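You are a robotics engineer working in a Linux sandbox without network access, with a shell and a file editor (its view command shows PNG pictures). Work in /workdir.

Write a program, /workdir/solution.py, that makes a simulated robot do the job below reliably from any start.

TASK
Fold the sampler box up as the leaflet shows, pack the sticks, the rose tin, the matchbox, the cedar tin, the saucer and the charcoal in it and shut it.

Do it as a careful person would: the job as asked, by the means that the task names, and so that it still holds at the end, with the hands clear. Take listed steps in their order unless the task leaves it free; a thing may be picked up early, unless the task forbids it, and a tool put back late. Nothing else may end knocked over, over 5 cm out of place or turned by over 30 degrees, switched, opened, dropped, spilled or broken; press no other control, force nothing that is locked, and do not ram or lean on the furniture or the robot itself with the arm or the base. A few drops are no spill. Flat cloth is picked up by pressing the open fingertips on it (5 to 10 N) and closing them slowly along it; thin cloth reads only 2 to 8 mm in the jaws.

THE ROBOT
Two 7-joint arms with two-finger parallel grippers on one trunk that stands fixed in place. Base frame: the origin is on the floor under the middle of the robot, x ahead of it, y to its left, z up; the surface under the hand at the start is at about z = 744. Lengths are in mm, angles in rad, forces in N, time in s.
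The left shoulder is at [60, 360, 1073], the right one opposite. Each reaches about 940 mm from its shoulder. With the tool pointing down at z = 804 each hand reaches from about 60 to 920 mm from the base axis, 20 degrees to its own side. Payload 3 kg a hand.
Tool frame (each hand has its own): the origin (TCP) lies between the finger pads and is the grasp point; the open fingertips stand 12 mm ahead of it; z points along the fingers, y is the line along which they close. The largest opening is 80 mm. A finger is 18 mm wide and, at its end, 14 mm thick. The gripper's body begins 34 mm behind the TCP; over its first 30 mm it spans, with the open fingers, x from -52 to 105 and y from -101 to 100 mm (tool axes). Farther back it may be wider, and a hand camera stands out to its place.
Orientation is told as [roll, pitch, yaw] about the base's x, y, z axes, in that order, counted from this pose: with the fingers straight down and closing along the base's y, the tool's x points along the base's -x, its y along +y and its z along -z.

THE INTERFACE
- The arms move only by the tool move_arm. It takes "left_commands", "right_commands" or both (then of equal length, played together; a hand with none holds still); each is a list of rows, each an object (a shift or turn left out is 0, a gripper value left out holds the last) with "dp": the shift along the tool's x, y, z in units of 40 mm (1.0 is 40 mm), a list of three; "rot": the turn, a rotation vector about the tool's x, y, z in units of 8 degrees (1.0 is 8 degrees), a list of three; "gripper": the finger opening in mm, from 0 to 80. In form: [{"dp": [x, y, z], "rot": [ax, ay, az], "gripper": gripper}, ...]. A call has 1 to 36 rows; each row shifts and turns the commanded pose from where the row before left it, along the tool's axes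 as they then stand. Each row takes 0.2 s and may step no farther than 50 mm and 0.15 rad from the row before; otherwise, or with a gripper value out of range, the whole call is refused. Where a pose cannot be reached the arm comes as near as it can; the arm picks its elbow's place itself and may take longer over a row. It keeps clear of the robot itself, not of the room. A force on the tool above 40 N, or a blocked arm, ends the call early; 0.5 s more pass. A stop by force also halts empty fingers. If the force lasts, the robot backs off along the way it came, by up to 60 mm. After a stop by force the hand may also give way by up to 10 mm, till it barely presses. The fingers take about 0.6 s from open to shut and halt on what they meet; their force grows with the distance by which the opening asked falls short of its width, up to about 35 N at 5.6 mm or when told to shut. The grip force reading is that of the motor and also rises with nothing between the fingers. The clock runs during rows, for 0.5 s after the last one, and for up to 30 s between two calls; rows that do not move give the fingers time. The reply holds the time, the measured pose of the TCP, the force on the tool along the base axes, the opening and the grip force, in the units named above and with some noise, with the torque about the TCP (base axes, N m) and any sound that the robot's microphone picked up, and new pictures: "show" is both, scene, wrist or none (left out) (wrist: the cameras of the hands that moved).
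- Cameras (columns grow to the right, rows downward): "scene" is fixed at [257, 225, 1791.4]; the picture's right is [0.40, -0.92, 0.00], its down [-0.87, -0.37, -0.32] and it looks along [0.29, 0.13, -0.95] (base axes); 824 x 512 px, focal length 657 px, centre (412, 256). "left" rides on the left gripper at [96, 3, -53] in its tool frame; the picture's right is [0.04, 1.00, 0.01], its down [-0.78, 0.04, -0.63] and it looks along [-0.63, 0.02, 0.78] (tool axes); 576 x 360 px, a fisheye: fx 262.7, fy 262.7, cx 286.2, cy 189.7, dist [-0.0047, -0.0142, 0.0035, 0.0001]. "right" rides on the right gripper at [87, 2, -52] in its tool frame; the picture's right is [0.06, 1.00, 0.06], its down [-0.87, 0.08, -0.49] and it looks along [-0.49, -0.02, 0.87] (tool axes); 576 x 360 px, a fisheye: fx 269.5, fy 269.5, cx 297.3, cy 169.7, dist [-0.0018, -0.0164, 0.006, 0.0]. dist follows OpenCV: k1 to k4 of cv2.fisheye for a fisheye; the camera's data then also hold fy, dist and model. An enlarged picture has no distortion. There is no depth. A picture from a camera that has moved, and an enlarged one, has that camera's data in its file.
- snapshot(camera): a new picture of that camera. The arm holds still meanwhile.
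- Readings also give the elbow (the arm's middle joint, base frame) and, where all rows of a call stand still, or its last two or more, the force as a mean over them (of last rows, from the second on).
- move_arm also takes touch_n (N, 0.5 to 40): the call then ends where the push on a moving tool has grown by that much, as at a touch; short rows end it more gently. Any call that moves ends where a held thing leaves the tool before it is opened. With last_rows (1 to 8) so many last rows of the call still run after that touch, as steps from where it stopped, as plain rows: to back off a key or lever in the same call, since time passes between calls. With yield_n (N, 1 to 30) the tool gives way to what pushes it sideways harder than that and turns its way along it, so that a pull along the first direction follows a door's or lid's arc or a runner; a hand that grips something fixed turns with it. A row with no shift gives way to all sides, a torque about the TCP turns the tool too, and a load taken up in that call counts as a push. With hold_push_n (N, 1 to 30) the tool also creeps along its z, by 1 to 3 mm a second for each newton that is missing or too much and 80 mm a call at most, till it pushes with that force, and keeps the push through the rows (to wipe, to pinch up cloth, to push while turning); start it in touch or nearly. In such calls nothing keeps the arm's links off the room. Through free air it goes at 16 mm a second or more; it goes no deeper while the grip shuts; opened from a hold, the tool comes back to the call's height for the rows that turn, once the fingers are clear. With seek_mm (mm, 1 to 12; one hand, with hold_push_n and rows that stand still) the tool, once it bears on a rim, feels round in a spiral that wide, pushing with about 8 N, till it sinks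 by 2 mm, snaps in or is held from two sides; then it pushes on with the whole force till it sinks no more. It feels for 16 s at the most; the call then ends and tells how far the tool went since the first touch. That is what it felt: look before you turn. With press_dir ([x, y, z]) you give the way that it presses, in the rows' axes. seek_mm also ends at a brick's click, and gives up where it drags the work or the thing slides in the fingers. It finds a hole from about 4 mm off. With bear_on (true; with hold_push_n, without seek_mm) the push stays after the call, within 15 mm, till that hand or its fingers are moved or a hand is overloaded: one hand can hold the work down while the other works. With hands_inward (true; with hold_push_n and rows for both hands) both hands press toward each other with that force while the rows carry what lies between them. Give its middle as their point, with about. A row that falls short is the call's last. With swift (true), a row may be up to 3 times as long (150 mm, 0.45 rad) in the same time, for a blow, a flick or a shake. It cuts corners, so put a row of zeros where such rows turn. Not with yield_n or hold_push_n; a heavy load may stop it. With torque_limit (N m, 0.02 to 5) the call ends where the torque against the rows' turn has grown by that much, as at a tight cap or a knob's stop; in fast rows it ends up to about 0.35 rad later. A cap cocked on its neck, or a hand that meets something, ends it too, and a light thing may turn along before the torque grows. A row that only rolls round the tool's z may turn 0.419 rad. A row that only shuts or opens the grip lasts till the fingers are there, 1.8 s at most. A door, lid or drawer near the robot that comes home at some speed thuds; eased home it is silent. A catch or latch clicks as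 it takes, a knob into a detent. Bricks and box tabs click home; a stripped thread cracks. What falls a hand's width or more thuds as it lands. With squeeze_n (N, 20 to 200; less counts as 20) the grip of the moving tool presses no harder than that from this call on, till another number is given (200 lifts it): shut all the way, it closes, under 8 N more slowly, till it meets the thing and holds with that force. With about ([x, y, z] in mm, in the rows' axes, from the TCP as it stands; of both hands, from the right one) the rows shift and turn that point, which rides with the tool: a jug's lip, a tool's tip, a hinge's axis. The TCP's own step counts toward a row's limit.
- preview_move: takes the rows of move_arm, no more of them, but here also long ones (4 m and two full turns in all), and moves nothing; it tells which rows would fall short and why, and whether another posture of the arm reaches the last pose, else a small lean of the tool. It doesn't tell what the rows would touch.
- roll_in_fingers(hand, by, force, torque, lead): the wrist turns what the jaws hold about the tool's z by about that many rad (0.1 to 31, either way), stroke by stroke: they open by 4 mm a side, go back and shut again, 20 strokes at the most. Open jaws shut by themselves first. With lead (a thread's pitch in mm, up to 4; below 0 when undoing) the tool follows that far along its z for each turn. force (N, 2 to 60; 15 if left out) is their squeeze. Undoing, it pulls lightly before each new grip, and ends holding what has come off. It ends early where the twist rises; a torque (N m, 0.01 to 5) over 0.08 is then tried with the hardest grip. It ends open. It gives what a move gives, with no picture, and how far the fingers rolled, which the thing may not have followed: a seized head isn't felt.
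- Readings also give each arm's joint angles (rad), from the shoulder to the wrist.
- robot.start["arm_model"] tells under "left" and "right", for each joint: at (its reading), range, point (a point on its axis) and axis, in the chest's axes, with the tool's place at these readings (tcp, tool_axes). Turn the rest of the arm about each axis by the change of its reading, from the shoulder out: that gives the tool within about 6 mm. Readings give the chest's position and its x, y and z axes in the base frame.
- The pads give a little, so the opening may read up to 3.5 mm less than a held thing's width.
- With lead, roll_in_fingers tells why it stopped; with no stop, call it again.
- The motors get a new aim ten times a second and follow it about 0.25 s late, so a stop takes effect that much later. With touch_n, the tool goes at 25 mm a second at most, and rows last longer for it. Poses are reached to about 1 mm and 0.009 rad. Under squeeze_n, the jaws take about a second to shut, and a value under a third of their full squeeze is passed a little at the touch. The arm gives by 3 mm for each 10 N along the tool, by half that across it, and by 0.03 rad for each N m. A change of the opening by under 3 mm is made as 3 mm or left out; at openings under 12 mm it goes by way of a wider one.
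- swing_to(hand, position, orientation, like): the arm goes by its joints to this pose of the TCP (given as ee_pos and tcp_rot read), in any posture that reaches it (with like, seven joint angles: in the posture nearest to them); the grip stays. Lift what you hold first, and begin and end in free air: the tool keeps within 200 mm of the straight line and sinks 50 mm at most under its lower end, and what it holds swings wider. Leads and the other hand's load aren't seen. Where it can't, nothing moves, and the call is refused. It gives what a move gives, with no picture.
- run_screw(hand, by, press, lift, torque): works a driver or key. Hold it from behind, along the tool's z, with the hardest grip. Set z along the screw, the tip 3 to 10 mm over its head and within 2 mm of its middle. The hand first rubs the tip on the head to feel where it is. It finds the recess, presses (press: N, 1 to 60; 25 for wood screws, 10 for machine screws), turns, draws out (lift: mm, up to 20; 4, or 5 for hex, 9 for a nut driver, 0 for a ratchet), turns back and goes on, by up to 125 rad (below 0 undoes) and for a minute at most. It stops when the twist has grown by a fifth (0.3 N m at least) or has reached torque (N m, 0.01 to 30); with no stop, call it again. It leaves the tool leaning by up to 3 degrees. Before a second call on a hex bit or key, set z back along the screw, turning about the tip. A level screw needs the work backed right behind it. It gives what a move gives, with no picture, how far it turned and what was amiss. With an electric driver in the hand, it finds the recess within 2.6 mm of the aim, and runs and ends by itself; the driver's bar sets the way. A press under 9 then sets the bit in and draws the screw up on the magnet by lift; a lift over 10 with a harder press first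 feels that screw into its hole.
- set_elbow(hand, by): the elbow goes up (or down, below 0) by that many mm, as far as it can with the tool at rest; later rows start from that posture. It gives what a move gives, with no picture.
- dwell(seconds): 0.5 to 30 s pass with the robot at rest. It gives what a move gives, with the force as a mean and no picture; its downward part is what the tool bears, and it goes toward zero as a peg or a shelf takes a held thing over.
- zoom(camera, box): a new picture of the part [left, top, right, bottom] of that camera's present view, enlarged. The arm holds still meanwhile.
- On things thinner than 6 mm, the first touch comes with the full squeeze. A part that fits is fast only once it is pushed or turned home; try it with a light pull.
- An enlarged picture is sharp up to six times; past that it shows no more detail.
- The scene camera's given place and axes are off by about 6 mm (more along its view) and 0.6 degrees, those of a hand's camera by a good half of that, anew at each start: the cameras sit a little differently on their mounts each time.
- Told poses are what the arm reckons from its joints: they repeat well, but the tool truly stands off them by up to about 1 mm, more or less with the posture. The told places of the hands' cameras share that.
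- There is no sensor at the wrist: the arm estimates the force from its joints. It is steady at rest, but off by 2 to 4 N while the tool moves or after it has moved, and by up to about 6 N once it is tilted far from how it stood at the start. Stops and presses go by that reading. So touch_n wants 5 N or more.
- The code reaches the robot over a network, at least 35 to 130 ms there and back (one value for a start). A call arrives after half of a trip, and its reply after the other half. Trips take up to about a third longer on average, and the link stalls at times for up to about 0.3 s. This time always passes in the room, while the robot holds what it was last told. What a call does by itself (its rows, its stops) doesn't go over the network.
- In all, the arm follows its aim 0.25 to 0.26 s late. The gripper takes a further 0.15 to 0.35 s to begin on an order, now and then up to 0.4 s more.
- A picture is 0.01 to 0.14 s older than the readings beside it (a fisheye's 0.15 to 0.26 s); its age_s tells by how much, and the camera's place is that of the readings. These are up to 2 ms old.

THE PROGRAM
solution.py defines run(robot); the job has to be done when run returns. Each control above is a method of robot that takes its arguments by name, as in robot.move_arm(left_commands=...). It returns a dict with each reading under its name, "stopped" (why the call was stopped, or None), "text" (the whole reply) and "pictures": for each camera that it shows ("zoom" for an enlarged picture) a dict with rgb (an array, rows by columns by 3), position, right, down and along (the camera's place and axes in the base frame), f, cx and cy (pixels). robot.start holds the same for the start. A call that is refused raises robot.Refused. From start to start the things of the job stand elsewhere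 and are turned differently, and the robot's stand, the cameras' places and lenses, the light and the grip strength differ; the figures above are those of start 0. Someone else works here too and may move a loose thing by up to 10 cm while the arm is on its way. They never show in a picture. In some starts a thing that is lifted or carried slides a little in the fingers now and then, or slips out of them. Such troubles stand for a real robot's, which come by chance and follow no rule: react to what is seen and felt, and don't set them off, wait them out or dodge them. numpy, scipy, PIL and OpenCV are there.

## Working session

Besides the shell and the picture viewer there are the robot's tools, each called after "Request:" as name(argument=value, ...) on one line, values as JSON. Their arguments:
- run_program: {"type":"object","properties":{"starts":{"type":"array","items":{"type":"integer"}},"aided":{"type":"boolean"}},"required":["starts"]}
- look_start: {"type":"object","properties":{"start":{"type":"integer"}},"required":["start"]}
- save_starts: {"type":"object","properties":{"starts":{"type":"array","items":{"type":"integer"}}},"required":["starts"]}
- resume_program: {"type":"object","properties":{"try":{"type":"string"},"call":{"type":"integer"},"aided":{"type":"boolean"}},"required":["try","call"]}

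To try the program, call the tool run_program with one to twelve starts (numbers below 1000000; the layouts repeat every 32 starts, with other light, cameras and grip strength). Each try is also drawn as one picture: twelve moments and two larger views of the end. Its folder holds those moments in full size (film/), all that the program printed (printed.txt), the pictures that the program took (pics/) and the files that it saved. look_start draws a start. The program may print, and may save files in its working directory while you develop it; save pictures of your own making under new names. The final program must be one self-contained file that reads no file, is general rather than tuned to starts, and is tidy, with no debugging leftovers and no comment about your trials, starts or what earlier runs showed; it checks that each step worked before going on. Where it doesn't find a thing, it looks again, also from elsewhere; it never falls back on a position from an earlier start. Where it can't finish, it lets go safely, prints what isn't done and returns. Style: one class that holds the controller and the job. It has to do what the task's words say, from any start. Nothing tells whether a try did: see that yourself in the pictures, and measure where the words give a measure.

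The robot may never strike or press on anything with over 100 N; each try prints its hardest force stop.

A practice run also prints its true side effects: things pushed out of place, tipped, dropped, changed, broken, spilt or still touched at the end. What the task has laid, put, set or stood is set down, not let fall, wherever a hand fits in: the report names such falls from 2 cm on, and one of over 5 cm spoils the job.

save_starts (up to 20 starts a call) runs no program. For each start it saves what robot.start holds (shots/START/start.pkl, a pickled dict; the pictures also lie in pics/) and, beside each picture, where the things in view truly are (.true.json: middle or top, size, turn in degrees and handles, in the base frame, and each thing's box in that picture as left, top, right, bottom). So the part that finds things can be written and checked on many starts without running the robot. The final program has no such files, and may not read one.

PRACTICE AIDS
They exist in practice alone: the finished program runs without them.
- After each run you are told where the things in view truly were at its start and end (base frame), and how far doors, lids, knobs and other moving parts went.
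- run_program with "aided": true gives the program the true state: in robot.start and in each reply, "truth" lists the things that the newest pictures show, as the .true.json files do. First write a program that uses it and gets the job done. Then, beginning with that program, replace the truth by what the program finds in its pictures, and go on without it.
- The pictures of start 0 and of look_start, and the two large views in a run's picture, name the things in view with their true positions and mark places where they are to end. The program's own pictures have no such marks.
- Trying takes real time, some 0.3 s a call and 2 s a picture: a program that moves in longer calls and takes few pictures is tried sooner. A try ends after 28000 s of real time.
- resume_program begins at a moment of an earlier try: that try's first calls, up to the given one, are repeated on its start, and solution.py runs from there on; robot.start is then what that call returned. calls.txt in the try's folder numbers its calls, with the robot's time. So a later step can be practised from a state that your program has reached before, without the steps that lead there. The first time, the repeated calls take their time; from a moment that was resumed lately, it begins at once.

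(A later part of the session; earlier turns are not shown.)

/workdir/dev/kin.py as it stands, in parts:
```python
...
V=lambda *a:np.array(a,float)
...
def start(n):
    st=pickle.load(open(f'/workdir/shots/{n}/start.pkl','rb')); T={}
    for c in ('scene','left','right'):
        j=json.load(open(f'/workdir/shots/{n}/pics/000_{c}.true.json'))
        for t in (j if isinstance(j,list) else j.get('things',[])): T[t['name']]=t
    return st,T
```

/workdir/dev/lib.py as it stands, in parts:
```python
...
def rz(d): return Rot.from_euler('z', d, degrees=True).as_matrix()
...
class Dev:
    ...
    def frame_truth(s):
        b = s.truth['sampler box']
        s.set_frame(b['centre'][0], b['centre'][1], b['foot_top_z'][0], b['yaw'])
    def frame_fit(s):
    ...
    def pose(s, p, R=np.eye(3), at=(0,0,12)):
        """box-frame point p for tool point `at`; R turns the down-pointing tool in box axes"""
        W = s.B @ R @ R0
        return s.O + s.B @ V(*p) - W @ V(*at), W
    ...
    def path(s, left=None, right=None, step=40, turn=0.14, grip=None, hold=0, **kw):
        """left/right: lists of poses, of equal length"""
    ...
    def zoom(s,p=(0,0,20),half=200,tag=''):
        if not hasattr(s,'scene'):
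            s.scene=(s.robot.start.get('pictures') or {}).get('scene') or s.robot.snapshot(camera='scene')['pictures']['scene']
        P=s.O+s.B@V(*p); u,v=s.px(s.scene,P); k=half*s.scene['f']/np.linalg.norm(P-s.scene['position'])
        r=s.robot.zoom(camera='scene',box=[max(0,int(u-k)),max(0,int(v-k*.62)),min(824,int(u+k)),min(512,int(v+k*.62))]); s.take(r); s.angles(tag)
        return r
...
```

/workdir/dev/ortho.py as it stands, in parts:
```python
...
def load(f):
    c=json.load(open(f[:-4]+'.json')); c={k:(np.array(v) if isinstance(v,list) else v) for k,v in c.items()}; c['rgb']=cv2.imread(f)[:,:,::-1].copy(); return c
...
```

```bash
cd /workdir; cat dev/f.py
```

```text
def look(d,tag=''): d.zoom((0,0,10),240,tag); d.frame_fit()
def shove(d,to):
    aL=(9,0,12); P=lambda x,z:d.pose((x,40,z),ry(1.5),aL)
    d.go('left',P(120,120),grip=80); d.go('left',P(140,30),step=20); d.go('left',P(140,0.6),step=4,hold=1)
    d.go('left',P(135.5-to,0.6),step=6,hold=1); d.go('left',P(140-to,5),P(100-to,120)); look(d)
def WR(d,a,pitch=0,dz=0,r=40,Y=-20):
    c=V(0,-191,0); return d.pose(c+rx(pitch)@(V(-86.5-r*cs(a)[0],Y,1.5+r*cs(a)[1])-c)+V(0,0,dz),rx(pitch)@ry(a-90)@rz(90),(0,0,0))
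def WL(d,a,r=40,dx=0,dz=0,pitch=0,Y=65):
    c=V(0,86.5,0); return d.pose(c+rx(pitch)@(V(86.5+r*cs(a)[0],Y,1.5+r*cs(a)[1])-c)+V(dx,0,dz),rx(pitch)@ry(90-a)@rx(-12)@rz(-90),(0,0,0))
def face(a,r,o=0): return 86.5+r*cs(a)[0]+(1.5-o)*cs(a)[1], 1.5+r*cs(a)[1]-(1.5-o)*cs(a)[0]
def near(d):
    RL=rx(-15)@rz(-90); Y=-20
    R=ry(-20)@rz(90); at=(0,25,12)
    P=lambda x,z:d.pose((x,Y,z),R,at)
    d.path(left=[d.pose((30,60,70),RL)],right=[P(-150,60)],grip={'left':80,'right':50})
    d.path(left=[d.pose((30,60,12),RL)],right=[P(-142,10)])
    d.path(left=[d.pose((30,60,-4),RL)],right=[P(-142,-9)],step=1.5,hold=1)
    arc=lambda a:P(-86.5-49*cs(a)[0]+3.3+4,-9+49*cs(a)[1]-a/10)
    d.go('right',*[arc(a) for a in (0,8,16,24,32,40,50,60,70)],step=8); look(d,'near')
    d.go('right',WR(d,70),grip=0,step=8,hold=3); look(d)
    d.go('left',d.pose((30,60,30),RL),d.pose((90,180,100),RL))
    d.go('right',*[WR(d,a) for a in (80,90,100,110,120,128,120,110,100,90,80,70)],turn=.15)
def far(d):
    at=(0,40,12); YL=50
    P=lambda x,z,l:d.pose((x,YL,z),ry(l)@rz(-90),at)
    d.go('right',WR(d,66,6,4))
    d.go('left',P(143,70,16),P(143,16,16),step=15); d.go('left',P(143,3,16),P(128,3,16),step=4); d.rep('touch',at=at); d.zoom((60,0,10),220)
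    d.path(left=[P(126,3,8),P(124,3,0),P(120,10,-5),P(114,16,-9)],right=[WR(d,72,3,2),WR(d,76),WR(d,76),WR(d,76)],step=8); d.rep('bent',at=at); d.zoom((60,0,10),220)
    d.path(left=[P(102,26,0),P(86,32,10)],right=[WR(d,73),WR(d,70)],step=8); d.rep('up',at=at); look(d)
    d.go('left',*[P(*face(a,40,4),10) for a in (105,118,130)],step=6,hold=1); d.rep('over','l',at=at); look(d)
    d.go('left',WL(d,85),step=15); d.go('left',WL(d,85),grip=0,hold=3); d.rep('pinch')
    d.go('right',WR(d,70),grip=30,hold=2); d.go('right',WR(d,70,r=80)); look(d)
    d.go('left',WL(d,90),WL(d,90,dx=15),WL(d,90,dx=15,dz=-2)); look(d)

def front_ears(d):
    R=rx(15)@rz(90)
    for sg,dx,z in ((-1,14,24),(1,0,20)):
        P=lambda x,y,z=z:d.pose((sg*(x+dx),y,z),R)
        d.go('right',P(132,-124,80),P(132,-124),grip=0)
        d.go('right',P(70,-120),P(52,-105),P(45,-82),P(52,-68),P(59,-60),step=12); d.rep('in','r'); d.zoom((0,-30,30),200)
        d.go('right',P(45,-82),P(45,-120),P(45,-120,80),step=20); look(d,'free')
def front_wall(d):
    at=(0,28,12); X=-30
    P=lambda y,z,l=0:d.pose((X,y,z),rx(l),at)
    d.path(left=[WL(d,90,pitch=-4.5)],right=[P(-200,70)],grip={'right':28}); d.zoom((0,-100,10),200)
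    d.p(d.B.T@(V(*d.truth['sampler box inner wall']['centre'])-d.O))
    d.go('right',P(-200,15),step=15); d.go('right',P(-200,4),P(-189,4),step=4); d.rep('touch',at=at); d.snap('right')
    d.path(left=[WL(d,90,dz=-3)],right=[P(-184,12)],step=4); d.rep('bent',at=at); d.zoom((0,-100,10),200)
    d.go('right',P(-170,36),P(-150,58),P(-125,74),step=10); d.rep('up',at=at); d.zoom((0,-100,10),200)
    d.go('right',P(-100,78),P(-80,76,5),step=10); d.rep('up',at=at); d.zoom((0,-100,10),200); d.mark('fw up')
    d.go('right',P(-60,70,10),P(-45,62,12),P(-34,58,12),step=8); d.rep('over',at=at); d.zoom((0,-100,10),200); d.snap('right')
    for p in ((-33,46,12),(-33,32,8),(-40,17,0)):
        d.go('right',P(*p),step=4); d.rep('fork',at=at); d.zoom((0,-100,10),200); d.snap('right')
    d.go('right',P(-55,17),grip=0,hold=3); d.rep('squeeze'); d.zoom((0,-100,10),200); d.snap('right')
    d.go('right',P(-55,17),grip=40,hold=3); d.zoom((0,-100,10),200); d.snap('right')
def front_ears(d):
    R=rx(15)@rz(90)
    for sg,dx,z in ((-1,16,28),(1,0,24)):
        P=lambda x,y,z=z:d.pose((sg*(x+dx),y,z),R)
        d.go('right',P(120,-122,80),P(120,-122),grip=0)
        d.go('right',P(70,-118),P(45,-100),P(43,-78),step=12); d.rep('in','r'); d.zoom((0,-30,30),200)
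        d.go("right",P(45,-100),P(60,-135),P(60,-135,80),step=20); look(d,'free')
def front_ears(d):
    R=rx(15)@rz(90)
    P=lambda x,y,z=28:d.pose((-x-16,y,z),R)
    d.go('right',P(120,-122,80),P(120,-122),grip=0)
    d.go('right',P(70,-118),P(45,-100),P(43,-78),step=12)
    d.go('right',P(45,-100),P(60,-135),P(60,-135,80),step=20)
    P=lambda x,y,z=20:d.pose((x,y,z),R)
    d.go('right',P(120,-124,80),P(120,-124))
    d.go('right',P(70,-120),P(52,-105),P(45,-82),P(52,-68),P(59,-60),step=12)
    d.go('right',P(45,-82),P(45,-120),P(45,-120,80),step=20); look(d,'free')
def HF(d,pitch=0,dx=0,dz=0):
    c=V(0,-88,0); return d.pose(c+rx(pitch)@(V(0,-83.2,26)-c)+V(dx,0,dz),rx(pitch)@rz(180))
def back_ears(d):
    R=rx(-15)@rz(-90)
    for sg in (-1,1):
        P=lambda x,y,z=20:d.pose((sg*x,y,z),R)
        d.go('left',P(114,122,80),P(114,122),grip=0)
        d.go('left',P(70,118),P(52,105),P(45,82),P(52,68),P(61,58),step=12)
        d.go('left',P(45,82),P(45,120),P(45,120,80),step=20)
    d.snap('left')
def back_wall(d):
    R=rx(-35)@rz(-90)
    P=lambda y,z:d.pose((0,y,z),R,(-9,0,-6))
    A=lambda a,r=250:P(86.5+r*cs(a)[0],1.5+r*cs(a)[1])
    d.go('left',P(365,120)); d.go('right',HF(d,10)); d.go('left',P(365,62),P(328,62),step=10); d.rep('touch'); d.snap('left')
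    d.path(left=[A(16)],right=[HF(d,0,0,-2)],turn=.06)
    d.go('left',*[A(a) for a in range(25,96,10)][:-1],A(92),step=25); d.rep('up'); d.snap('left'); d.zoom((0,150,50),240)
    d.go('left',*[A(a) for a in (75,60,45,30)],A(30,290)); d.snap('left');  d.zoom((0,150,50),240)
def tuck(d,hinge,out,yaw,w=30):
    """hinge: point on the hinge (flat lid), out: outward direction"""
    out=V(*out); c=V(0,86.5,1.5); ax=np.cross(V(0,0,1),out); sg=round(out@rz(yaw)[:,1])
    def P(u,v,l,b,f):
        p=V(*hinge)+u*out+V(0,0,v)
        return d.pose(c+rx(b)@(p-c),rx(b)@Rot.from_rotvec(ax*math.radians(l)).as_matrix()@rz(yaw),(0,f*sg*w/2,12))
    d.go('left',P(24,110,35,18,-1),grip=w); d.go('left',P(24,1.5,35,18,-1),step=15); d.go('left',P(7,1.5,35,18,-1),step=6); d.rep('forked'); d.snap('left')
    d.go('left',*[P(7*cs(a)[0]-1.5*cs(a)[1],7*cs(a)[1]+1.5*cs(a)[0],35-a,b,-1) for a,b in ((15,16),(30,12),(45,6),(55,0))],step=10,turn=.1); d.rep('bent'); d.snap('left')
    O=lambda a,r=26:(r*cs(a)[0]+1.5*cs(a)[1],r*cs(a)[1]-1.5*cs(a)[0])
    d.go('left',P(18,18,0,0,1),P(2,23,4,0,1),P(*O(110),4,0,1),step=8); d.rep('up'); d.snap('left')
    d.go('left',*[P(*O(a),2,0,1) for a in (130,150,170)],step=6); d.go('left',P(-26,-3,2,0,1),step=3,hold=1); d.rep('flat'); d.snap('left')
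    d.go('left',P(-22,20,0,0,1),P(-10,60,0,10,1),P(-10,120,0,18,1),step=20); d.snap('left'); d.zoom((0,150,50),240)
def tuck(d,hinge,out,yaw,pitch=8,l0=18):
    out=V(*out); ax=np.cross(V(0,0,1),out); sg=round(out@rz(yaw)[:,1])
    def P(u,z,l,f,w=80):
        return d.pose(V(*hinge,z)+u*out,Rot.from_rotvec(ax*math.radians(l)).as_matrix()@rz(yaw),(0,f*sg*w/2,12))
    zi=6+94*cs(l0)[1]
    d.go('left',P(-24,160,l0,-1),grip=80)
    if pitch: d.go('right',HF(d,pitch))
    d.go('left',P(-24,zi,l0,-1),step=20); d.go('left',P(-52,zi,l0,-1),step=6); d.rep('hooked'); d.snap('left')
    d.go('right',HF(d,0,0,-8),step=3); d.snap('left')
    d.go('left',P(-52,20,9,-1),P(-53,4,0,-1),step=5); d.rep('bent'); d.snap('left')
    d.go('left',P(-53,1,-8,-1),step=2); d.rep('bent'); d.snap('left')
    for w,l in ((68,-13),(56,-19),(45,-25)):
        d.go('left',P(-53,-1-14*cs(l)[1],l,-1,w),grip=w,turn=.05); d.rep('in'); d.snap('left')
    O=lambda a,r=25:(r*cs(a)[0]+1.5*cs(a)[1],1.5+r*cs(a)[1]-1.5*cs(a)[0])
    d.go('left',*[P(*O(a),l,1,45) for a,l in ((130,-18),(150,-8),(170,2))],step=6); d.go('left',P(-25,-2,3,1,45),step=3,hold=1); d.rep('flat'); d.snap('left')
    d.go('left',P(-20,20,0,1,45),P(8,35,0,1,45),P(8,120,0,1,45),step=20); d.snap('left')
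def tuck2(d,hinge,out,yaw):
    out=V(*out); ax=np.cross(V(0,0,1),out); sg=round(out@rz(yaw)[:,1])
    def P(u,z,l,f,w=80):
        return d.pose(V(*hinge,z)+u*out,Rot.from_rotvec(ax*math.radians(l)).as_matrix()@rz(yaw),(0,f*sg*w/2,12))
    d.go('left',P(-40,120,0,-1),grip=80); d.go('left',P(-40,20,0,-1),step=20); d.go('left',P(-50,8,0,-1),P(-55,2,0,-1),P(-55,-1,-8,-1),step=3); d.rep('bent'); d.snap('left')
    for w,l in ((68,-15),(57,-22),(46,-25),(36,-25)):
        d.go('left',P(-55,-3-14*cs(l)[1],l,-1,w),grip=w,turn=.05,step=3); d.rep('in'); d.snap('left')
    d.go('left',P(-56,3,-15,-1,36),P(-59,3,-5,-1,36),P(-25,-2,3,1,36),step=3,turn=.07,hold=1); d.rep('flat'); d.snap('left')
    d.go('left',P(-20,20,0,1,36),P(8,35,0,1,36),P(8,120,0,1,36),step=20); d.snap('left')
```

```bash
cd /workdir; for f in j2 j3 lid2 lid3 m kin ortho pack tile; do echo "### $f"; cat dev/$f.py; done
```

```text
### j2
def main(d,robot):
    look(d); front_ears(d); d.mark('ears')
    P=lambda x,y,z,l=0,w=80,yaw=0:d.pose((x,y,z),rz(yaw)@ry(-l)@rz(90),(-9,-w/2,12))
    at=(-9,-40,12)
    Q=lambda y,z,l=15:d.pose((20,y,z),rx(l)@rz(90),(-9,0,12))
    d.path(left=[WL(d,83,pitch=-4.5)],right=[Q(-200,70)],grip={'right':10})
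    d.go('right',Q(-200,15),step=15); d.go('right',Q(-200,6),Q(-185,6),step=4); d.rep('touch')
    d.path(left=[WL(d,83,dz=-2)],right=[Q(-180,12)],step=4); d.rep('bent')
    d.go('right',Q(-176,25),Q(-168,40),step=10); d.rep('lift'); d.snap('right')
    d.go('right',Q(-157,50),Q(-135,64),Q(-110,76),Q(-90,84),step=10); d.rep('lift'); d.snap('right')
    d.go('left',WL(d,90,dz=-2)); d.snap('right')
    d.go('right',Q(-75,82),Q(-60,72),step=10); d.rep('roll'); d.snap('right')
    d.go('right',P(-46,-58,70,0),P(-46,-58,68,12),P(-46,-58,65,24),grip=80,step=10); d.rep('up',at=at); d.snap('right')
    d.go('right',P(-10,-58,65,22),step=8); d.rep('side',at=at); d.snap('right')
    d.go('right',P(-7,-50,54,12),step=5); d.rep('down',at=at); d.snap('right')
    d.go('right',P(-7,-52,44,4),P(-7,-54,35,0),step=4); d.rep('down2',at=at); d.snap('right'); d.mark('down')
    T=lambda a,l:d.pose((0,-62,35),rz(a-90)@ry(l)@rz(90),(0,-47,12))
    d.go('right',T(90,15),*[T(a,15) for a in (105,120,135,150,165)],T(180,0)); d.rep('turned',at=(0,-40,12)); d.snap('right'); d.mark('turned')
    F=lambda y,z,w:d.pose((0,y,z),rz(180),(0,-w/2,12))
    d.go('left',WL(d,90,dz=-3),grip=30,hold=2)
    for w in (65,50,35,24):
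        d.go('right',F(-66,35,w),grip=w,step=3); d.rep('closing',at=(0,-w/2,12))
    d.snap('right')
    d.go('right',F(-66,20,24),step=3); d.rep('fork',at=(0,-12,12)); d.snap('right')
    d.mark('forked')
    d.go('right',F(-68,20,24),grip=0,hold=3); d.rep('squeeze'); d.snap('right')
    d.go('right',F(-68,20,24),grip=40,hold=3); d.snap('right')
### j3
def main(d,robot):
    d.snap('right'); d.frame_fit()
    F=lambda y,z:d.pose((0,y,z),rz(180))
    d.go('left',WL(d,90,dz=60),WL(d,90,dz=100,Y=200))
    r=d.go('right',F(-80,18),grip=0,hold=8); d.rep('squeeze'); d.snap('right'); d.p(r['text'][-900:]); d.p([k for k in r])
    d.go('right',F(-80,18),grip=30,hold=3); d.snap('right'); d.frame_fit()
    d.go('right',F(-82,7),step=3)
    r=d.go('right',F(-82,7),grip=0,hold=8); d.rep('squeeze'); d.snap('right')
    d.go('right',F(-82,7),grip=30,hold=3); d.snap('right'); d.frame_fit(); d.mark('squeezed')
    d.go('right',F(-83,70)); d.go('right',F(-83,60),grip=0,hold=2)
    d.go('right',F(-83,46),step=2,hold=2); d.rep('press'); d.snap('right')
    d.go('right',F(-83,70)); d.snap('right'); d.mark('pressed'); look(d)
### lid2
def main(d,robot):
    H=lambda y,z,l=42:d.pose((0,y,z),rx(l)@rz(90),(9,0,12))
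    d.go('right',H(-84,90),grip=60); d.go('right',H(-84,56),step=15); d.go('right',H(-84,47),step=2,hold=1)
    P=lambda y,z,l,w=80:d.pose((0,y,z),rx(-l),(0,w/2,12))
    A=lambda a,r,l:P(86.5+r*cs(a)[0],1.5+r*cs(a)[1],l)
    C=lambda b,f,s,l,w=80,n=1.5:P(86.5+49*cs(b)[0]+s*cs(f)[0]+n*cs(f)[1],1.5+49*cs(b)[1]+s*cs(f)[1]-n*cs(f)[0],l,w)
    def F(b,f,l,w,s=176,n=-15,o=14): return d.pose((0,86.5+49*cs(b)[0]+s*cs(f)[0]+n*cs(f)[1],1.5+49*cs(b)[1]+s*cs(f)[1]-n*cs(f)[0]),rx(-l),(0,-w/2-o,12))+(w,)
    d.go('left',P(365,120,25,14),grip=14); d.go('left',F(1,5,25,14,s=205),step=20)
    d.go('left',F(1,5,25,14),step=8); d.rep('touch','l'); d.snap('left')
    d.go('left',F(8,14,30,14),F(20,30,35,14),F(36,50,35,25),step=30); d.snap('left')
    d.go('left',F(52,70,35,40),F(68,90,38,50,o=11),F(82,110,40,60,o=5),step=30); d.snap('left')
    d.go('left',C(89,125,122,42,64)+(64,),C(90,140,122,42)+(80,),step=15); d.snap('left')
    def G(f,s=70,back=88):
        y,z=86.5+s*cs(f)[0]+1.5*cs(f)[1],50.5+s*cs(f)[1]-1.5*cs(f)[0]
        return d.pose((0,y,z),rx(-math.degrees(math.acos((back-y)/80))),(0,-40,12))
    d.go('left',C(90,140,60,41),C(90,140,5,40),step=15); d.snap('left'); d.go('left',G(142,72,93),step=8); d.snap('left'); d.zoom((0,0,50),160); d.mark('slid')
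    U=lambda y,z,l=42:d.pose((0,y,z),rx(l)@rz(90),(-9,0,12))
    d.go('right',H(-86,54),step=2); d.go('right',H(-110,60),U(-135,90)); d.snap('left')
    d.go('left',G(150,72,90),G(159,71,88),step=8); d.snap('left'); d.snap('right')
    d.go('right',U(-100,90),U(-84,80),U(-71,76),step=5,hold=1); d.rep('in'); d.snap('left'); d.snap('right'); d.zoom((0,0,50),160)
    for f,y,z in ((163,-72,67),(167,-73.5,66),(171,-77,66)):
        d.path(left=[G(f)],right=[U(y,z)],step=3); d.rep('f'); d.snap('left')
    d.go('right',U(-120,80),U(-200,150)); d.snap('left')
    d.go('left',G(176,70,92),G(183,70,94),step=2,hold=1); d.rep('down','l'); d.snap('left'); d.mark('down')
    d.go('left',G(172,70,96),step=3,hold=1); d.snap('left')
    d.go('left',P(130,120,25),step=10); d.snap('left'); d.take(robot.dwell(seconds=30)); d.go('left',P(200,160,20)); d.snap('left'); d.zoom((0,0,50),160)
### lid3
def main(d,robot):
    H=lambda y,z,l=42:d.pose((0,y,z),rx(l)@rz(90),(9,0,12))
    P=lambda y,z,l,w=80:d.pose((0,y,z),rx(-l),(0,w/2,12))
    def G(f,s=70,back=88):
        y,z=86.5+s*cs(f)[0],50.5+s*cs(f)[1]
        return d.pose((0,y,z),rx(-math.degrees(math.acos((back-y)/80))),(0,-40,12))
    U=lambda y,z,l=42:d.pose((0,y,z),rx(l)@rz(90),(-9,0,12))
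    K=lambda f,a,o=0,r=20:U(86.5+163.8*cs(f)[0]+r*cs(f+a)[0]+o*cs(f+a)[1],50.5+163.8*cs(f)[1]+r*cs(f+a)[1]-o*cs(f+a)[0])
    d.go('right',H(-86,54),step=2); d.go('right',H(-110,60),U(-140,90))
    d.go('left',G(150,72,90),G(159,71,87),step=8); d.snap('left'); d.go('right',U(-125,120),K(159,56,20)); d.snap('right')
    d.go('right',K(159,56,2),K(159,80),K(159,107,-3),step=5,hold=1); d.rep('in'); d.snap('left'); d.snap('right')
    for f,g in ((163,163),(167,167),(173,167)):
        d.path(left=[G(f,70,87)],right=[K(g,107-2*(f-g),-3)],step=3); d.rep('f'); d.snap('left')
    d.go('right',U(-120,80),U(-200,150)); d.snap('left'); d.mark('in')
    d.go('left',G(176,70,90),G(185,70,92),step=2,hold=1); d.rep('down','l'); d.snap('left'); d.mark('down')
    d.go('left',G(172,70,96),step=3,hold=1); d.snap('left')
    d.go('left',P(130,120,25),step=10); d.snap('left'); d.take(robot.dwell(seconds=30)); d.go('left',P(200,160,20)); d.snap('left'); d.take(robot.dwell(seconds=30)); d.zoom((0,0,50),160)
### m
def main(d,robot):
    H=lambda y,z,l=42:d.pose((0,y,z),rx(l)@rz(90),(9,0,12))
    P=lambda y,z,l,w=80:d.pose((0,y,z),rx(-l),(0,w/2,12))
    def G(f,s=70,back=88):
        y,z=86.5+s*cs(f)[0],50.5+s*cs(f)[1]
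        return d.pose((0,y,z),rx(-math.degrees(math.acos((back-y)/80))),(0,-40,12))
    U=lambda y,z,l=42:d.pose((0,y,z),rx(l)@rz(90),(-9,0,12))
    K=lambda f,a,o=0,r=20:U(86.5+163.8*cs(f)[0]+r*cs(f+a)[0]+o*cs(f+a)[1],50.5+163.8*cs(f)[1]+r*cs(f+a)[1]-o*cs(f+a)[0])
    d.go('right',H(-86,54),step=2); d.go('right',H(-110,60),U(-140,90))
    d.go('left',G(150,72,90),G(159,71,87),step=8); d.snap('left'); d.go('right',U(-125,120),K(159,56,20)); d.snap('right')
    d.go('right',K(159,56,2),K(159,80),K(159,107,-3),step=5,hold=1); d.rep('in'); d.snap('left'); d.snap('right')
    for f,g in ((163,163),(167,167),(173,167)):
        d.path(left=[G(f,70,87)],right=[K(g,107-2*(f-g),-3)],step=3); d.rep('f'); d.snap('left')
    d.go('right',U(-120,80),U(-200,150)); d.snap('left'); d.mark('in')
    d.go('left',G(176,70,90),G(185,70,92),step=2,hold=1); d.rep('down','l'); d.snap('left'); d.mark('down')
    d.go('left',G(172,70,96),step=3,hold=1); d.snap('left')
    d.go('left',P(130,120,25),step=10); d.snap('left'); d.take(robot.dwell(seconds=30)); d.go('left',P(200,160,20)); d.snap('left'); d.take(robot.dwell(seconds=30)); d.zoom((0,0,50),160)
### kin
import numpy as np, pickle, json, math
from scipy.spatial.transform import Rotation as Rot
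np.set_printoptions(suppress=True, precision=2, linewidth=200)
R0=np.diag([-1.,1,-1])
def rot(a,t):
    x,y,z=a; c,s=math.cos(t),math.sin(t); C=1-c
    return np.array([[c+x*x*C,x*y*C-z*s,x*z*C+y*s],[y*x*C+z*s,c+y*y*C,y*z*C-x*s],[z*x*C-y*s,z*y*C+x*s,c+z*z*C]])
rx=lambda d:rot((1,0,0),math.radians(d)); ry=lambda d:rot((0,1,0),math.radians(d)); rz=lambda d:rot((0,0,1),math.radians(d))
V=lambda *a:np.array(a,float)
class Arm:
    def __init__(s,st,h):
        m=st['arm_model'][h]; C=np.array(st['chest axes']).T; c=np.array(st['chest position'])
        s.q0=np.array(m['at']); s.lim=np.array(m['range']); s.pt=np.array(m['point'])@C.T+c
        s.ax=np.array(m['axis'])@C.T; s.ax/=np.linalg.norm(s.ax,axis=1)[:,None]
        s.tcp=C@m['tcp']+c; s.R=C@np.array(m['tool_axes']).T
    def fk(s,q):
        R=np.eye(3); t=np.zeros(3); P=[];A=[]
        for i in range(7):
            P.append(R@s.pt[i]+t); A.append(R@s.ax[i])
            R=R@rot(s.ax[i],q[i]-s.q0[i]); t=P[-1]-R@s.pt[i]
        return R@s.tcp+t,R@s.R,np.array(P),np.array(A)
    def jac(s,q):
        p,R,P,A=s.fk(q); return p,R,np.vstack([np.cross(A,p-P).T/1000,A.T])
    def ik(s,q,p,R,it=20,null=None):
        q=q.copy()
        for k in range(it):
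            p1,R1,J=s.jac(q); e=np.r_[(p-p1)/1000,Rot.from_matrix(R@R1.T).as_rotvec()]
            if k>1 and np.abs(e).max()<1e-4: break
            Ji=J.T@np.linalg.inv(J@J.T+1e-5*np.eye(6)); dq=Ji@e
            if null is not None: dq+=(np.eye(7)-Ji@J)@null(q)
            q=np.clip(q+dq*min(1,0.3/max(np.abs(dq).max(),1e-9)),s.lim[:,0],s.lim[:,1])
        return q,np.abs(e).max()
    def line(s,q,p,R,**k):
        p0,Q0=s.fk(q)[:2]; rv=Rot.from_matrix(R@Q0.T).as_rotvec(); n=int(max(np.linalg.norm(p-p0)/20,np.linalg.norm(rv)/0.07))+1; w=0
        for i in range(1,n+1):
            q,e=s.ik(q,p0+(p-p0)*i/n,Rot.from_rotvec(rv*i/n).as_matrix()@Q0,**k); w=max(w,e)
        return q,w
def start(n):
    st=pickle.load(open(f'/workdir/shots/{n}/start.pkl','rb')); T={}
    for c in ('scene','left','right'):
        j=json.load(open(f'/workdir/shots/{n}/pics/000_{c}.true.json'))
        for t in (j if isinstance(j,list) else j.get('things',[])): T[t['name']]=t
    return st,T
### ortho
import json,sys,numpy as np,cv2
def load(f):
    c=json.load(open(f[:-4]+'.json')); c={k:(np.array(v) if isinstance(v,list) else v) for k,v in c.items()}; c['rgb']=cv2.imread(f)[:,:,::-1].copy(); return c
def project(c,P):
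    d=P-c['position']; x=d@c['right']; y=d@c['down']; z=d@c['along']
    if c.get('model')=='fisheye':
        r=np.hypot(x,y); th=np.arctan2(r,z); k=c['dist']; td=th*(1+k[0]*th**2+k[1]*th**4+k[2]*th**6+k[3]*th**8); s=td/np.maximum(r,1e-9)
        return c['cx']+c['f']*x*s, c['cy']+c.get('fy',c['f'])*y*s
    return c['cx']+c['f']*x/z, c['cy']+c.get('fy',c['f'])*y/z
def ortho(c,O,yaw,z,xr,yr,res):
    a=np.radians(yaw); B=np.array([[np.cos(a),-np.sin(a),0],[np.sin(a),np.cos(a),0],[0,0,1]])
    ys=np.arange(yr[1],yr[0],-1/res); xs=np.arange(xr[1],xr[0],-1/res)
    Y,X=np.meshgrid(ys,xs); P=np.stack([X,Y,X*0+z],-1)@B.T+O
    u,v=project(c,P); return cv2.remap(c['rgb'],u.astype('f4'),v.astype('f4'),cv2.INTER_CUBIC)
def grid(im,xr,yr,res,st=20):
    for y in range(-600,600,st):
        if yr[0]<y<yr[1]:
            u=int((yr[1]-y)*res); cv2.putText(im,str(y),(u-10,10),0,0.35,(255,255,0),1)
            for x in range(-600,600,st):
                if xr[0]<x<xr[1]: cv2.circle(im,(u,int((xr[1]-x)*res)),1,(255,0,0),-1)
    for x in range(-600,600,st):
        if xr[0]<x<xr[1]: cv2.putText(im,str(x),(0,int((xr[1]-x)*res)+3),0,0.35,(255,255,0),1)
    return im
### pack
import numpy as np, sys, time
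from scipy.optimize import minimize
# name, half length (across the jaws' x), half width (closing), round
IT=[('sticks',57.5,13,0),('rose',24,24,1),('match',26.5,18,0),('cedar',24,24,1),('saucer',24,24,1),('char',26,17,0)]
def rect(c,a,hl,hw):
    u=np.array([np.cos(a),np.sin(a)]); v=np.array([-u[1],u[0]]); return ('r',c,u,v,hl,hw)
def ext(s,d): return s[4]*abs(s[2]@d)+s[5]*abs(s[3]@d) if s[0]=='r' else s[2]
def dist(a,b):
    if a[0]=='c' and b[0]=='c': return np.hypot(*(a[1]-b[1]))-a[2]-b[2]
    if a[0]=='c': a,b=b,a
    d=b[1]-a[1]
    if b[0]=='c':
        q=np.array([abs(d@a[2])-a[4],abs(d@a[3])-a[5]]); return np.hypot(*np.maximum(q,0))+min(q.max(),0)-b[2]
    return max(abs(d@n)-ext(a,n)-ext(b,n) for n in (a[2],a[3],b[2],b[3]))
EX,EY=np.eye(2)
def cons(x,order):
    g=[];S=[]
    for i in order:
        n,hl,hw,r=IT[i]; c=x[3*i:3*i+2]; a=x[3*i+2]/30
        s=('c',c,hl) if r else rect(c,a,hl,hw); v=np.array([-np.sin(a),np.cos(a)])
        g+=[79-c[0]-ext(s,EX),79+c[0]-ext(s,EX),77-c[1]-ext(s,EY),c[1]+70-ext(s,EY)]
        F=[rect(c+k*v*(hw+9.5),a,9,7) for k in (-1,1)]
        for k in (-1,1):
            f=rect(c+k*v*(hw+15.5),a,10,13); g+=[87-abs(f[1][0])-ext(f,EX),f[1][1]+80-ext(f,EY)]
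            g+=[dist(f,rect(np.array([m*60,95.]),0,35,13))+2 for m in (-1,1)]
        for o in S: g+=[dist(s,o)]+[dist(f,o)+2 for f in F]
        S.append(s)
    return np.array(g)-x[-1]
rng=np.random.default_rng(int(sys.argv[1])); best=-9; t=time.time(); order=list(range(6))
while time.time()-t<240:
    x=np.r_[np.c_[rng.uniform(-50,50,(6,2)),rng.uniform(0,94,6)].ravel(),-5]
    x[:3]=[(0,55,0),(0,-40,0),(0,0,0),(0,0,47),(45,0,47)][rng.integers(5)]
    r=minimize(lambda x:-x[-1],x,jac=lambda x:-np.eye(19)[-1],constraints=dict(type='ineq',fun=cons,args=(order,)),method='SLSQP',options=dict(maxiter=70))
    m=cons(r.x,order).min()+r.x[-1]
    if m>best-0.3: best=max(best,m); print('%.1f'%m,[(IT[i][0],round(r.x[3*i]),round(r.x[3*i+1]),round(np.degrees(r.x[3*i+2]/30)%180)) for i in order],flush=True)
### tile
#!/usr/bin/env python3
import sys, numpy as np, cv2, os
out=sys.argv[1]; cols=int(sys.argv[2]); fs=sys.argv[3:]
ims=[cv2.imread(f) for f in fs]
W=int(os.environ.get('W',0)) or max(i.shape[1] for i in ims)
ims=[cv2.resize(i,(W,int(i.shape[0]*W/i.shape[1])),interpolation=cv2.INTER_AREA if i.shape[1]>W else cv2.INTER_CUBIC) for i in ims]
H=max(i.shape[0] for i in ims)
o=[]
for f,i in zip(fs,ims):
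    c=np.zeros((H,W,3),np.uint8); c[:i.shape[0]]=i
    cv2.putText(c,os.path.basename(f)[:-4],(4,16),0,0.55,(0,0,255),2); o.append(c)
while len(o)%cols:o.append(o[0]*0)
cv2.imwrite(out,np.vstack([np.hstack(o[i:i+cols]) for i in range(0,len(o),cols)]))
```

```bash
cd /workdir; ls runs | tail -70 | tr '\n' ' '; echo; cat runs/061_start19/calls.txt | cut -c1-200 | head -30; ls shots/19 shots/19/pics; python3 -c "
import json
for t in json.load(open('shots/19/pics/000_scene.true.json')): print(t)
" | cut -c1-330
```

```text
003_start5 004_start5 005_start5 006_start19 007_start19 008_start19 009_start19 010_start19 011_start19 012_start19 013_start19 014_start19 015_start19 016_start19 017_start19 018_start19 019_start19 020_start19 021_start19 022_start19 023_start19 024_start19 025_start19 026_start19 027_start19 028_start19 029_start19 030_start19 031_start19 032_start19 033_start19 034_start19 035_start19 036_start19 037_start19 038_start19 039_start19 040_start19 041_start19 042_start19 043_start19 044_start19 045_start19 046_start19 047_start19 048_start19 049_start19 050_start19 051_start19 052_start19 053_start19 054_start19 055_start19 056_start19 057_start19 058_start19 059_start19 060_start19 061_start19 
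1 1.9 s move_arm
2 3.5 s move_arm
3 5.9 s move_arm
4 8.1 s move_arm
5 9.7 s move_arm
6 9.7 s zoom
7 13.5 s move_arm
8 14.4 s move_arm
9 17.8 s move_arm
10 20.8 s move_arm
11 20.9 s zoom
12 22.7 s move_arm
13 22.7 s zoom
14 24.3 s move_arm
15 29.4 s move_arm
16 30.5 s dwell
17 31.7 s move_arm
18 35.1 s move_arm
19 37.3 s move_arm
20 37.4 s zoom
21 39.5 s move_arm
22 39.5 s zoom
23 41.4 s move_arm
24 41.4 s zoom
25 43.6 s move_arm
26 43.7 s zoom
27 45.5 s move_arm
28 47.5 s move_arm
29 48.6 s move_arm
30 49.4 s move_arm
shots/19:
pics
start.pkl

shots/19/pics:
000_left.json
000_left.png
000_left.true.json
000_right.json
000_right.png
000_right.true.json
000_scene.json
000_scene.png
000_scene.true.json
time_s
things
```

```bash
cd /workdir; python3 -c "
import json
for t in json.load(open('shots/19/pics/000_scene.true.json'))['things']: print(t)
" | cut -c1-400; python3 -c "
import pickle
s=pickle.load(open('shots/19/start.pkl','rb'))
for k,v in s.items():
    if k=='pictures':
        for c,p in v.items(): print(c,{a:(b if a!='rgb' else b.shape) for a,b in p.items()})
    else: print(k,str(v)[:700])
"
```

```text
{'name': 'sampler box', 'centre': [532.0, -71.0, 739.0], 'size': [173.0, 173.0, 3.0], 'yaw': -15.0, 'tilt': 0, 'foot_top_z': [738.0, 741.0], 'box': [332, 285, 489, 375]}
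{'name': 'sticks', 'centre': [502.0, -563.0, 748.0], 'size': [115.0, 26.0, 20.0], 'yaw': -30.0, 'tilt': 0, 'foot_top_z': [738.0, 758.0], 'box': [531, 203, 575, 234]}
{'name': 'sampler box inside', 'top': [532.0, -69.0, 741.0], 'size': [146.0, 136.0], 'yaw': -15.0}
{'name': 'rose tin', 'centre': [621.0, -540.0, 749.0], 'size': [48.0, 48.0, 22.0], 'yaw': 9.0, 'tilt': 0, 'foot_top_z': [738.0, 760.0], 'box': [485, 200, 508, 217]}
{'name': 'matchbox', 'centre': [433.0, -312.0, 746.0], 'size': [53.0, 36.0, 16.0], 'yaw': 71.0, 'tilt': 0, 'foot_top_z': [738.0, 754.0], 'box': [515, 264, 551, 288]}
{'name': 'cedar tin', 'centre': [674.0, -407.0, 749.0], 'size': [48.0, 48.0, 22.0], 'yaw': 176.0, 'tilt': 0, 'foot_top_z': [738.0, 760.0], 'box': [433, 214, 456, 233]}
{'name': 'saucer', 'centre': [564.0, -416.0, 746.0], 'size': [48.0, 48.0, 16.0], 'yaw': -179.0, 'tilt': 0, 'foot_top_z': [738.0, 754.0], 'box': [481, 228, 506, 244]}
{'name': 'charcoal', 'centre': [598.0, -337.0, 748.0], 'size': [52.0, 34.0, 20.0], 'yaw': -97.0, 'tilt': 0, 'foot_top_z': [738.0, 758.0], 'box': [443, 235, 474, 258]}
{'name': 'sampler box left side', 'centre': [424.0, -41.0, 739.0], 'moves': 'turns', 'axis': [0.26, 0.96, 0.0], 'pivot': [448.0, -48.0, 739.0], 'now': 0.0, 'shut_open': [90.0, 0.0], 'box': [404, 329, 512, 392]}
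{'name': 'sampler box left back ear', 'centre': [454.0, 65.0, 739.0], 'handles': [[469.0, 83.0, 739.0]], 'moves': 'turns', 'axis': [0.96, -0.26, 0.0], 'pivot': [446.0, 39.0, 739.0], 'now': 0.0, 'shut_open': [90.0, 0.0], 'box': [373, 374, 426, 406]}
{'name': 'sampler box back wall', 'centre': [561.0, 37.0, 739.0], 'moves': 'turns', 'axis': [0.96, -0.26, 0.0], 'pivot': [554.0, 13.0, 739.0], 'now': -0.0, 'shut_open': [90.0, 0.0], 'box': [304, 321, 402, 390]}
{'name': 'sampler box left front ear', 'centre': [395.0, -150.0, 739.0], 'handles': [[398.0, -174.0, 739.0]], 'moves': 'turns', 'axis': [-0.96, 0.26, 0.0], 'pivot': [402.0, -121.0, 739.0], 'now': -0.0, 'shut_open': [90.0, 0.0], 'box': [489, 315, 531, 342]}
{'name': 'sampler box front wall', 'centre': [502.0, -178.0, 739.0], 'moves': 'turns', 'axis': [-0.96, 0.26, 0.0], 'pivot': [509.0, -154.0, 739.0], 'now': -0.0, 'shut_open': [90.0, 0.0], 'box': [415, 275, 511, 329]}
{'name': 'sampler box right side', 'centre': [639.0, -100.0, 739.0], 'moves': 'turns', 'axis': [-0.26, -0.96, 0.0], 'pivot': [615.0, -94.0, 739.0], 'now': 0.0, 'shut_open': [90.0, 0.0], 'box': [316, 275, 413, 320]}
{'name': 'sampler box right back ear', 'centre': [668.0, 7.0, 739.0], 'handles': [[669.0, 28.0, 739.0]], 'moves': 'turns', 'axis': [0.96, -0.26, 0.0], 'pivot': [661.0, -20.0, 739.0], 'now': 0.0, 'shut_open': [90.0, 0.0], 'box': [289, 308, 332, 334]}
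{'name': 'sampler box wall top', 'centre': [495.0, -205.0, 739.0], 'moves': 'turns', 'axis': [-0.96, 0.26, 0.0], 'pivot': [496.0, -202.0, 739.0], 'now': -0.0, 'shut_open': [90.0, 0.0], 'box': [438, 275, 511, 316]}
stopped None
text time: 0.0
left_ee_pos: [485.1, -18.0, 1016.8]
left_tcp_rot: [0.0, 0.0, 0.0]
left_wrist_force: [0.0, 0.0, 0.0]
left_ft_torque: [0.0, 0.0, 0.0]
left_grip_width: 79.9
left_finger_force: 0.0
left_joint angles: [0.621, 0.119, 0.108, 2.065, -0.016, 0.958, 0.738]
left_elbow: [150.8, 283.9, 1376.9]
right_ee_pos: [388.9, -515.9, 1032.5]
right_tcp_rot: [0.0, 0.0, 0.0]
right_wrist_force: [0.0, 0.0, 0.0]
right_ft_torque: [0.0, 0.0, 0.0]
right_grip_width: 79.9
right_finger_force: 0.1
right_joint angles: [-0.483, -0.527, 0.038, 2.697, 0.024, 0.974, -0.463]
right_elbow: [-16.1, -315.9, 1388.0]
chest position: [0.1, 0.0, 1073.0]
chest axes: [[1.0, 0.0, 0.0], [0.0, 1.0, 0.0], [0.0, 0.0, 1.0]]
time 0.0
left_ee_pos [485.1, -18.0, 1016.8]
left_tcp_rot [0.0, 0.0, 0.0]
left_wrist_force [0.0, 0.0, 0.0]
left_ft_torque [0.0, 0.0, 0.0]
left_grip_width 79.9
left_finger_force 0.0
left_joint angles [0.621, 0.119, 0.108, 2.065, -0.016, 0.958, 0.738]
left_elbow [150.8, 283.9, 1376.9]
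right_ee_pos [388.9, -515.9, 1032.5]
right_tcp_rot [0.0, 0.0, 0.0]
right_wrist_force [0.0, 0.0, 0.0]
right_ft_torque [0.0, 0.0, 0.0]
right_grip_width 79.9
right_finger_force 0.1
right_joint angles [-0.483, -0.527, 0.038, 2.697, 0.024, 0.974, -0.463]
right_elbow [-16.1, -315.9, 1388.0]
chest position [0.1, 0.0, 1073.0]
chest axes [[1.0, 0.0, 0.0], [0.0, 1.0, 0.0], [0.0, 0.0, 1.0]]
scene {'position': array([  80.6,  580.8, 1269.9]), 'right': array([-0.8245, -0.5658,  0.    ]), 'down': array([-0.2696,  0.3929, -0.8792]), 'along': array([ 0.4974, -0.7249, -0.4765]), 'f': 612.3, 'cx': 412.0, 'cy': 256.0, 'age_s': 0.043, 'rgb': (512, 824, 3)}
right {'position': array([ 301.4, -513.6, 1083.7]), 'right': array([ 0.0398,  0.9992, -0.0074]), 'down': array([ 0.8385, -0.0293,  0.544 ]), 'along': array([ 0.5433, -0.0279, -0.839 ]), 'f': 272.2, 'cx': 289.2, 'cy': 173.2, 'fy': 272.2, 'dist': array([-0.0187,  0.0035,  0.0054, -0.0009]), 'model': 'fisheye', 'age_s': 0.203, 'rgb': (360, 576, 3)}
left {'position': array([ 396.7,  -19.3, 1063.7]), 'right': array([-0.0064,  0.9977,  0.0677]), 'down': array([ 0.8684, -0.028 ,  0.4951]), 'along': array([ 0.4958,  0.0619, -0.8663]), 'f': 275.9, 'cx': 282.6, 'cy': 181.9, 'fy': 276.0, 'dist': array([-0.0114,  0.01  ,  0.0061, -0.0016]), 'model': 'fisheye', 'age_s': 0.154, 'rgb': (360, 576, 3)}
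arm_model {'left': {'at': [0.62186, 0.11868, 0.10821, 2.06472, -0.01553, 0.95888, 0.7388], 'range': [[-2.86234, 2.86234], [-1.72788, 1.72788], [-2.86234, 2.86234], [0.10472, 3.03687], [-2.86234, 2.86234], [-0.57596, 3.12414], [-3.64774, 2.07694]], 'point': [[60.0, 360.0, 0.0], [60.0, 360.0, 0.0], [90.4, 338.2, 313.8], [151.4, 283.5, 304.1], [419.8, 41.0, 151.0], [419.8, 41.0, 151.0], [484.9, -18.2, 44.0]], 'axis': [[0.0, 0.0, -1.0], [0.5826, 0.8128, 0.0], [-0.0963, 0.069, -0.993], [0.6663, 0.7456, -0.0128], [-0.6054, 0.5509, 0.5744], [0.673, 0.7396, -0.0001], [0.0001, 0.0, 1.0]], 'slides': [False, False, False, False, False, False, False], 'tcp': [484.9, -18.2, -56.0], 'tool_axes': [[-1.0, -0.0004, 0.
```

View /workdir/shots/19/pics/000_scene.png

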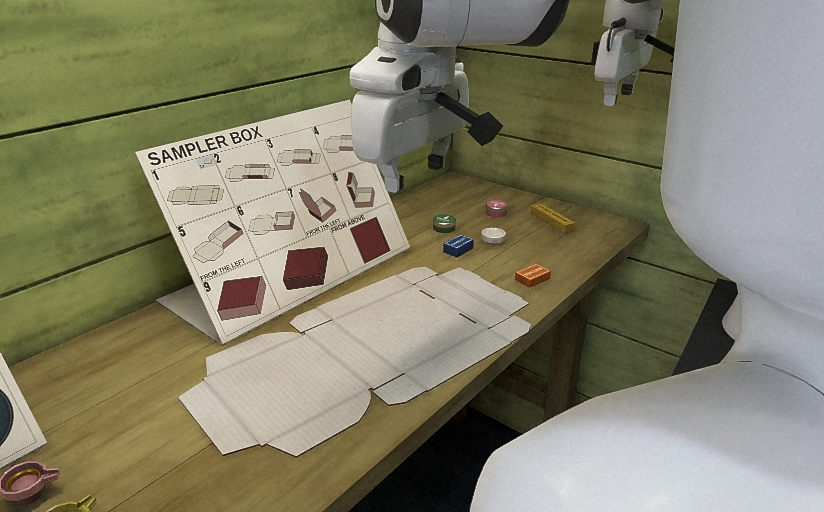

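```bash
cd /workdir/dev; python3 -c "
from kin import *
for n in range(32):
    st,T=start(n); b=T['sampler box']; B=rz(b['yaw']); O=V(*b['centre'])
    o=[k for k in T if not k.startswith('sampler') and k not in ('sticks','rose tin','matchbox','cedar tin','saucer','charcoal')]
    l=[T[k] for k in o if 'leaf' in k]
    s=st['pictures']['scene']
    print(n,O,b['yaw'],'leaf',[( (B.T@(V(*t['centre'])-O))[:2].round(),t['yaw']-b['yaw']) for t in l],'cam',(B.T@(s['position']-O)).round(),round(s['f']),len(o))
print(o)
" | sed 's/array//g'
```

```text
0 [468. 395. 745.] 27.0 leaf [] cam [-265.  -56. 1046.] 657 0
1 [647.  -2. 736.] 7.0 leaf [] cam [-300.  666.  640.] 534 0
2 [520. 186. 746.] 21.0 leaf [] cam [-124.  732.  628.] 495 0
3 [411.  17. 733.] -2.0 leaf [(([279., -61.]), -96.0)] cam [-154.  654.  702.] 492 1
4 [675. 105. 747.] 28.0 leaf [] cam [-108.  648.  723.] 476 0
5 [628.  -4. 745.] 7.0 leaf [] cam [-490.  653.  472.] 626 0
6 [524. -10. 745.] 2.0 leaf [(([ 272., -105.]), -100.0)] cam [-312.  921.  969.] 703 1
7 [612. 166. 746.] 9.0 leaf [(([289.,  10.]), -90.0)] cam [-569. 1082.  486.] 703 1
8 [533.   7. 740.] 16.0 leaf [] cam [-310.  684.  628.] 497 0
9 [525. -27. 747.] 8.0 leaf [] cam [-80. 672. 753.] 504 0
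10 [425. -36. 748.] -13.0 leaf [(([306.,  10.]), -87.0)] cam [-349.  552.  759.] 657 1
11 [621. -12. 734.] -3.0 leaf [] cam [-650.  980. 1283.] 703 0
12 [597. -31. 743.] -24.0 leaf [] cam [-396.  630.  674.] 553 0
13 [523.  68. 743.] 6.0 leaf [(([254., -10.]), -92.0)] cam [-458.  602.  638.] 587 1
14 [650.  23. 739.] 9.0 leaf [] cam [-315.  817. 1021.] 686 0
15 [522.   9. 742.] 12.0 leaf [(([308.,   3.]), -98.0)] cam [-275. 1142.  423.] 703 1
16 [550.  19. 736.] 18.0 leaf [(([292.,  11.]), -98.0)] cam [-123.  785.  614.] 553 1
17 [525. 165. 734.] 2.0 leaf [(([276., -37.]), -88.0)] cam [-266.  545.  826.] 565 1
18 [435. 102. 748.] 7.0 leaf [] cam [-304.  667.  612.] 550 0
19 [532. -71. 739.] -15.0 leaf [] cam [-605.  513.  531.] 612 0
20 [561.  38. 750.] 13.0 leaf [] cam [-294. 1074.  797.] 703 0
21 [635. -20. 747.] -4.0 leaf [] cam [-170.  690.  643.] 490 0
22 [486. 349. 745.] 44.0 leaf [] cam [-186.  451.  914.] 444 0
23 [512. 172. 744.] -3.0 leaf [(([283.,   8.]), -80.0)] cam [-371.  575.  725.] 497 1
24 [533.  57. 742.] 30.0 leaf [(([ 248., -107.]), -115.0)] cam [ 21. 659. 753.] 486 1
25 [427.  85. 744.] -4.0 leaf [] cam [-268.  542.  788.] 507 0
26 [436.  41. 749.] 2.0 leaf [] cam [-305.  650.  658.] 503 0
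27 [548.   6. 750.] -8.0 leaf [(([275., -23.]), -91.0)] cam [-283. -369. 1011.] 568 1
28 [526.  90. 740.] 30.0 leaf [] cam [-150.  681.  691.] 550 0
29 [599. 104. 741.] 1.0 leaf [(([ 242., -138.]), -100.0)] cam [-641.  834.  873.] 703 1
30 [453.  62. 735.] -5.0 leaf [(([304., -28.]), -91.0)] cam [-498.  893.  781.] 703 1
31 [558.  35. 732.] 5.0 leaf [(([284.,  13.]), -89.0)] cam [-406.   16. 1376.] 703 1
['box leaflet']
```

```bash
cd /workdir; for r in 003_start5 004_start5 006_start19; do echo $r; ls runs/$r/pics/*.png | xargs -n1 basename | tr '\n' ' '; echo; done; ls out | tr '\n' ' '; du -sh runs; df -h . | tail -1; tail -3 runs/061_start19/calls.txt
```

```text
003_start5
000_left.png 000_right.png 000_scene.png 001_zoom.png 
004_start5
000_left.png 000_right.png 000_scene.png 001_zoom.png 002_zoom.png 003_zoom.png 004_zoom.png 005_zoom.png 006_zoom.png 007_zoom.png 
006_start19
000_left.png 000_right.png 000_scene.png 017_zoom.png 024_zoom.png 026_zoom.png 028_zoom.png 031_zoom.png 034_zoom.png 
a.png b.png mont0.png mont1.png mont2.png 561M	runs
/dev/vda        252G  2.1G   80G   3% /
259 354.8 s dwell
260 354.9 s snapshot
261 355.0 s zoom
```

```bash
cd /workdir; cat > dev/m.py <<'E'
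def main(d,robot):
    d.frame_truth()
    d.path(left=[d.pose((-50,450,300))],right=[d.pose((-50,-400,300))])
    for p in ((0,-110,0),(0,60,0),(0,240,0)): d.zoom(p,240)
    for p in ((-80,-130,0),(80,-130,0),(-80,130,0),(80,130,0),(-80,280,0),(80,280,0)): d.zoom(p,140)
    d.frame_fit(); d.p(d.O,math.degrees(math.atan2(d.B[1,0],d.B[0,0])))
E
dev/mk dev/m.py
```

```text
(no output)
```

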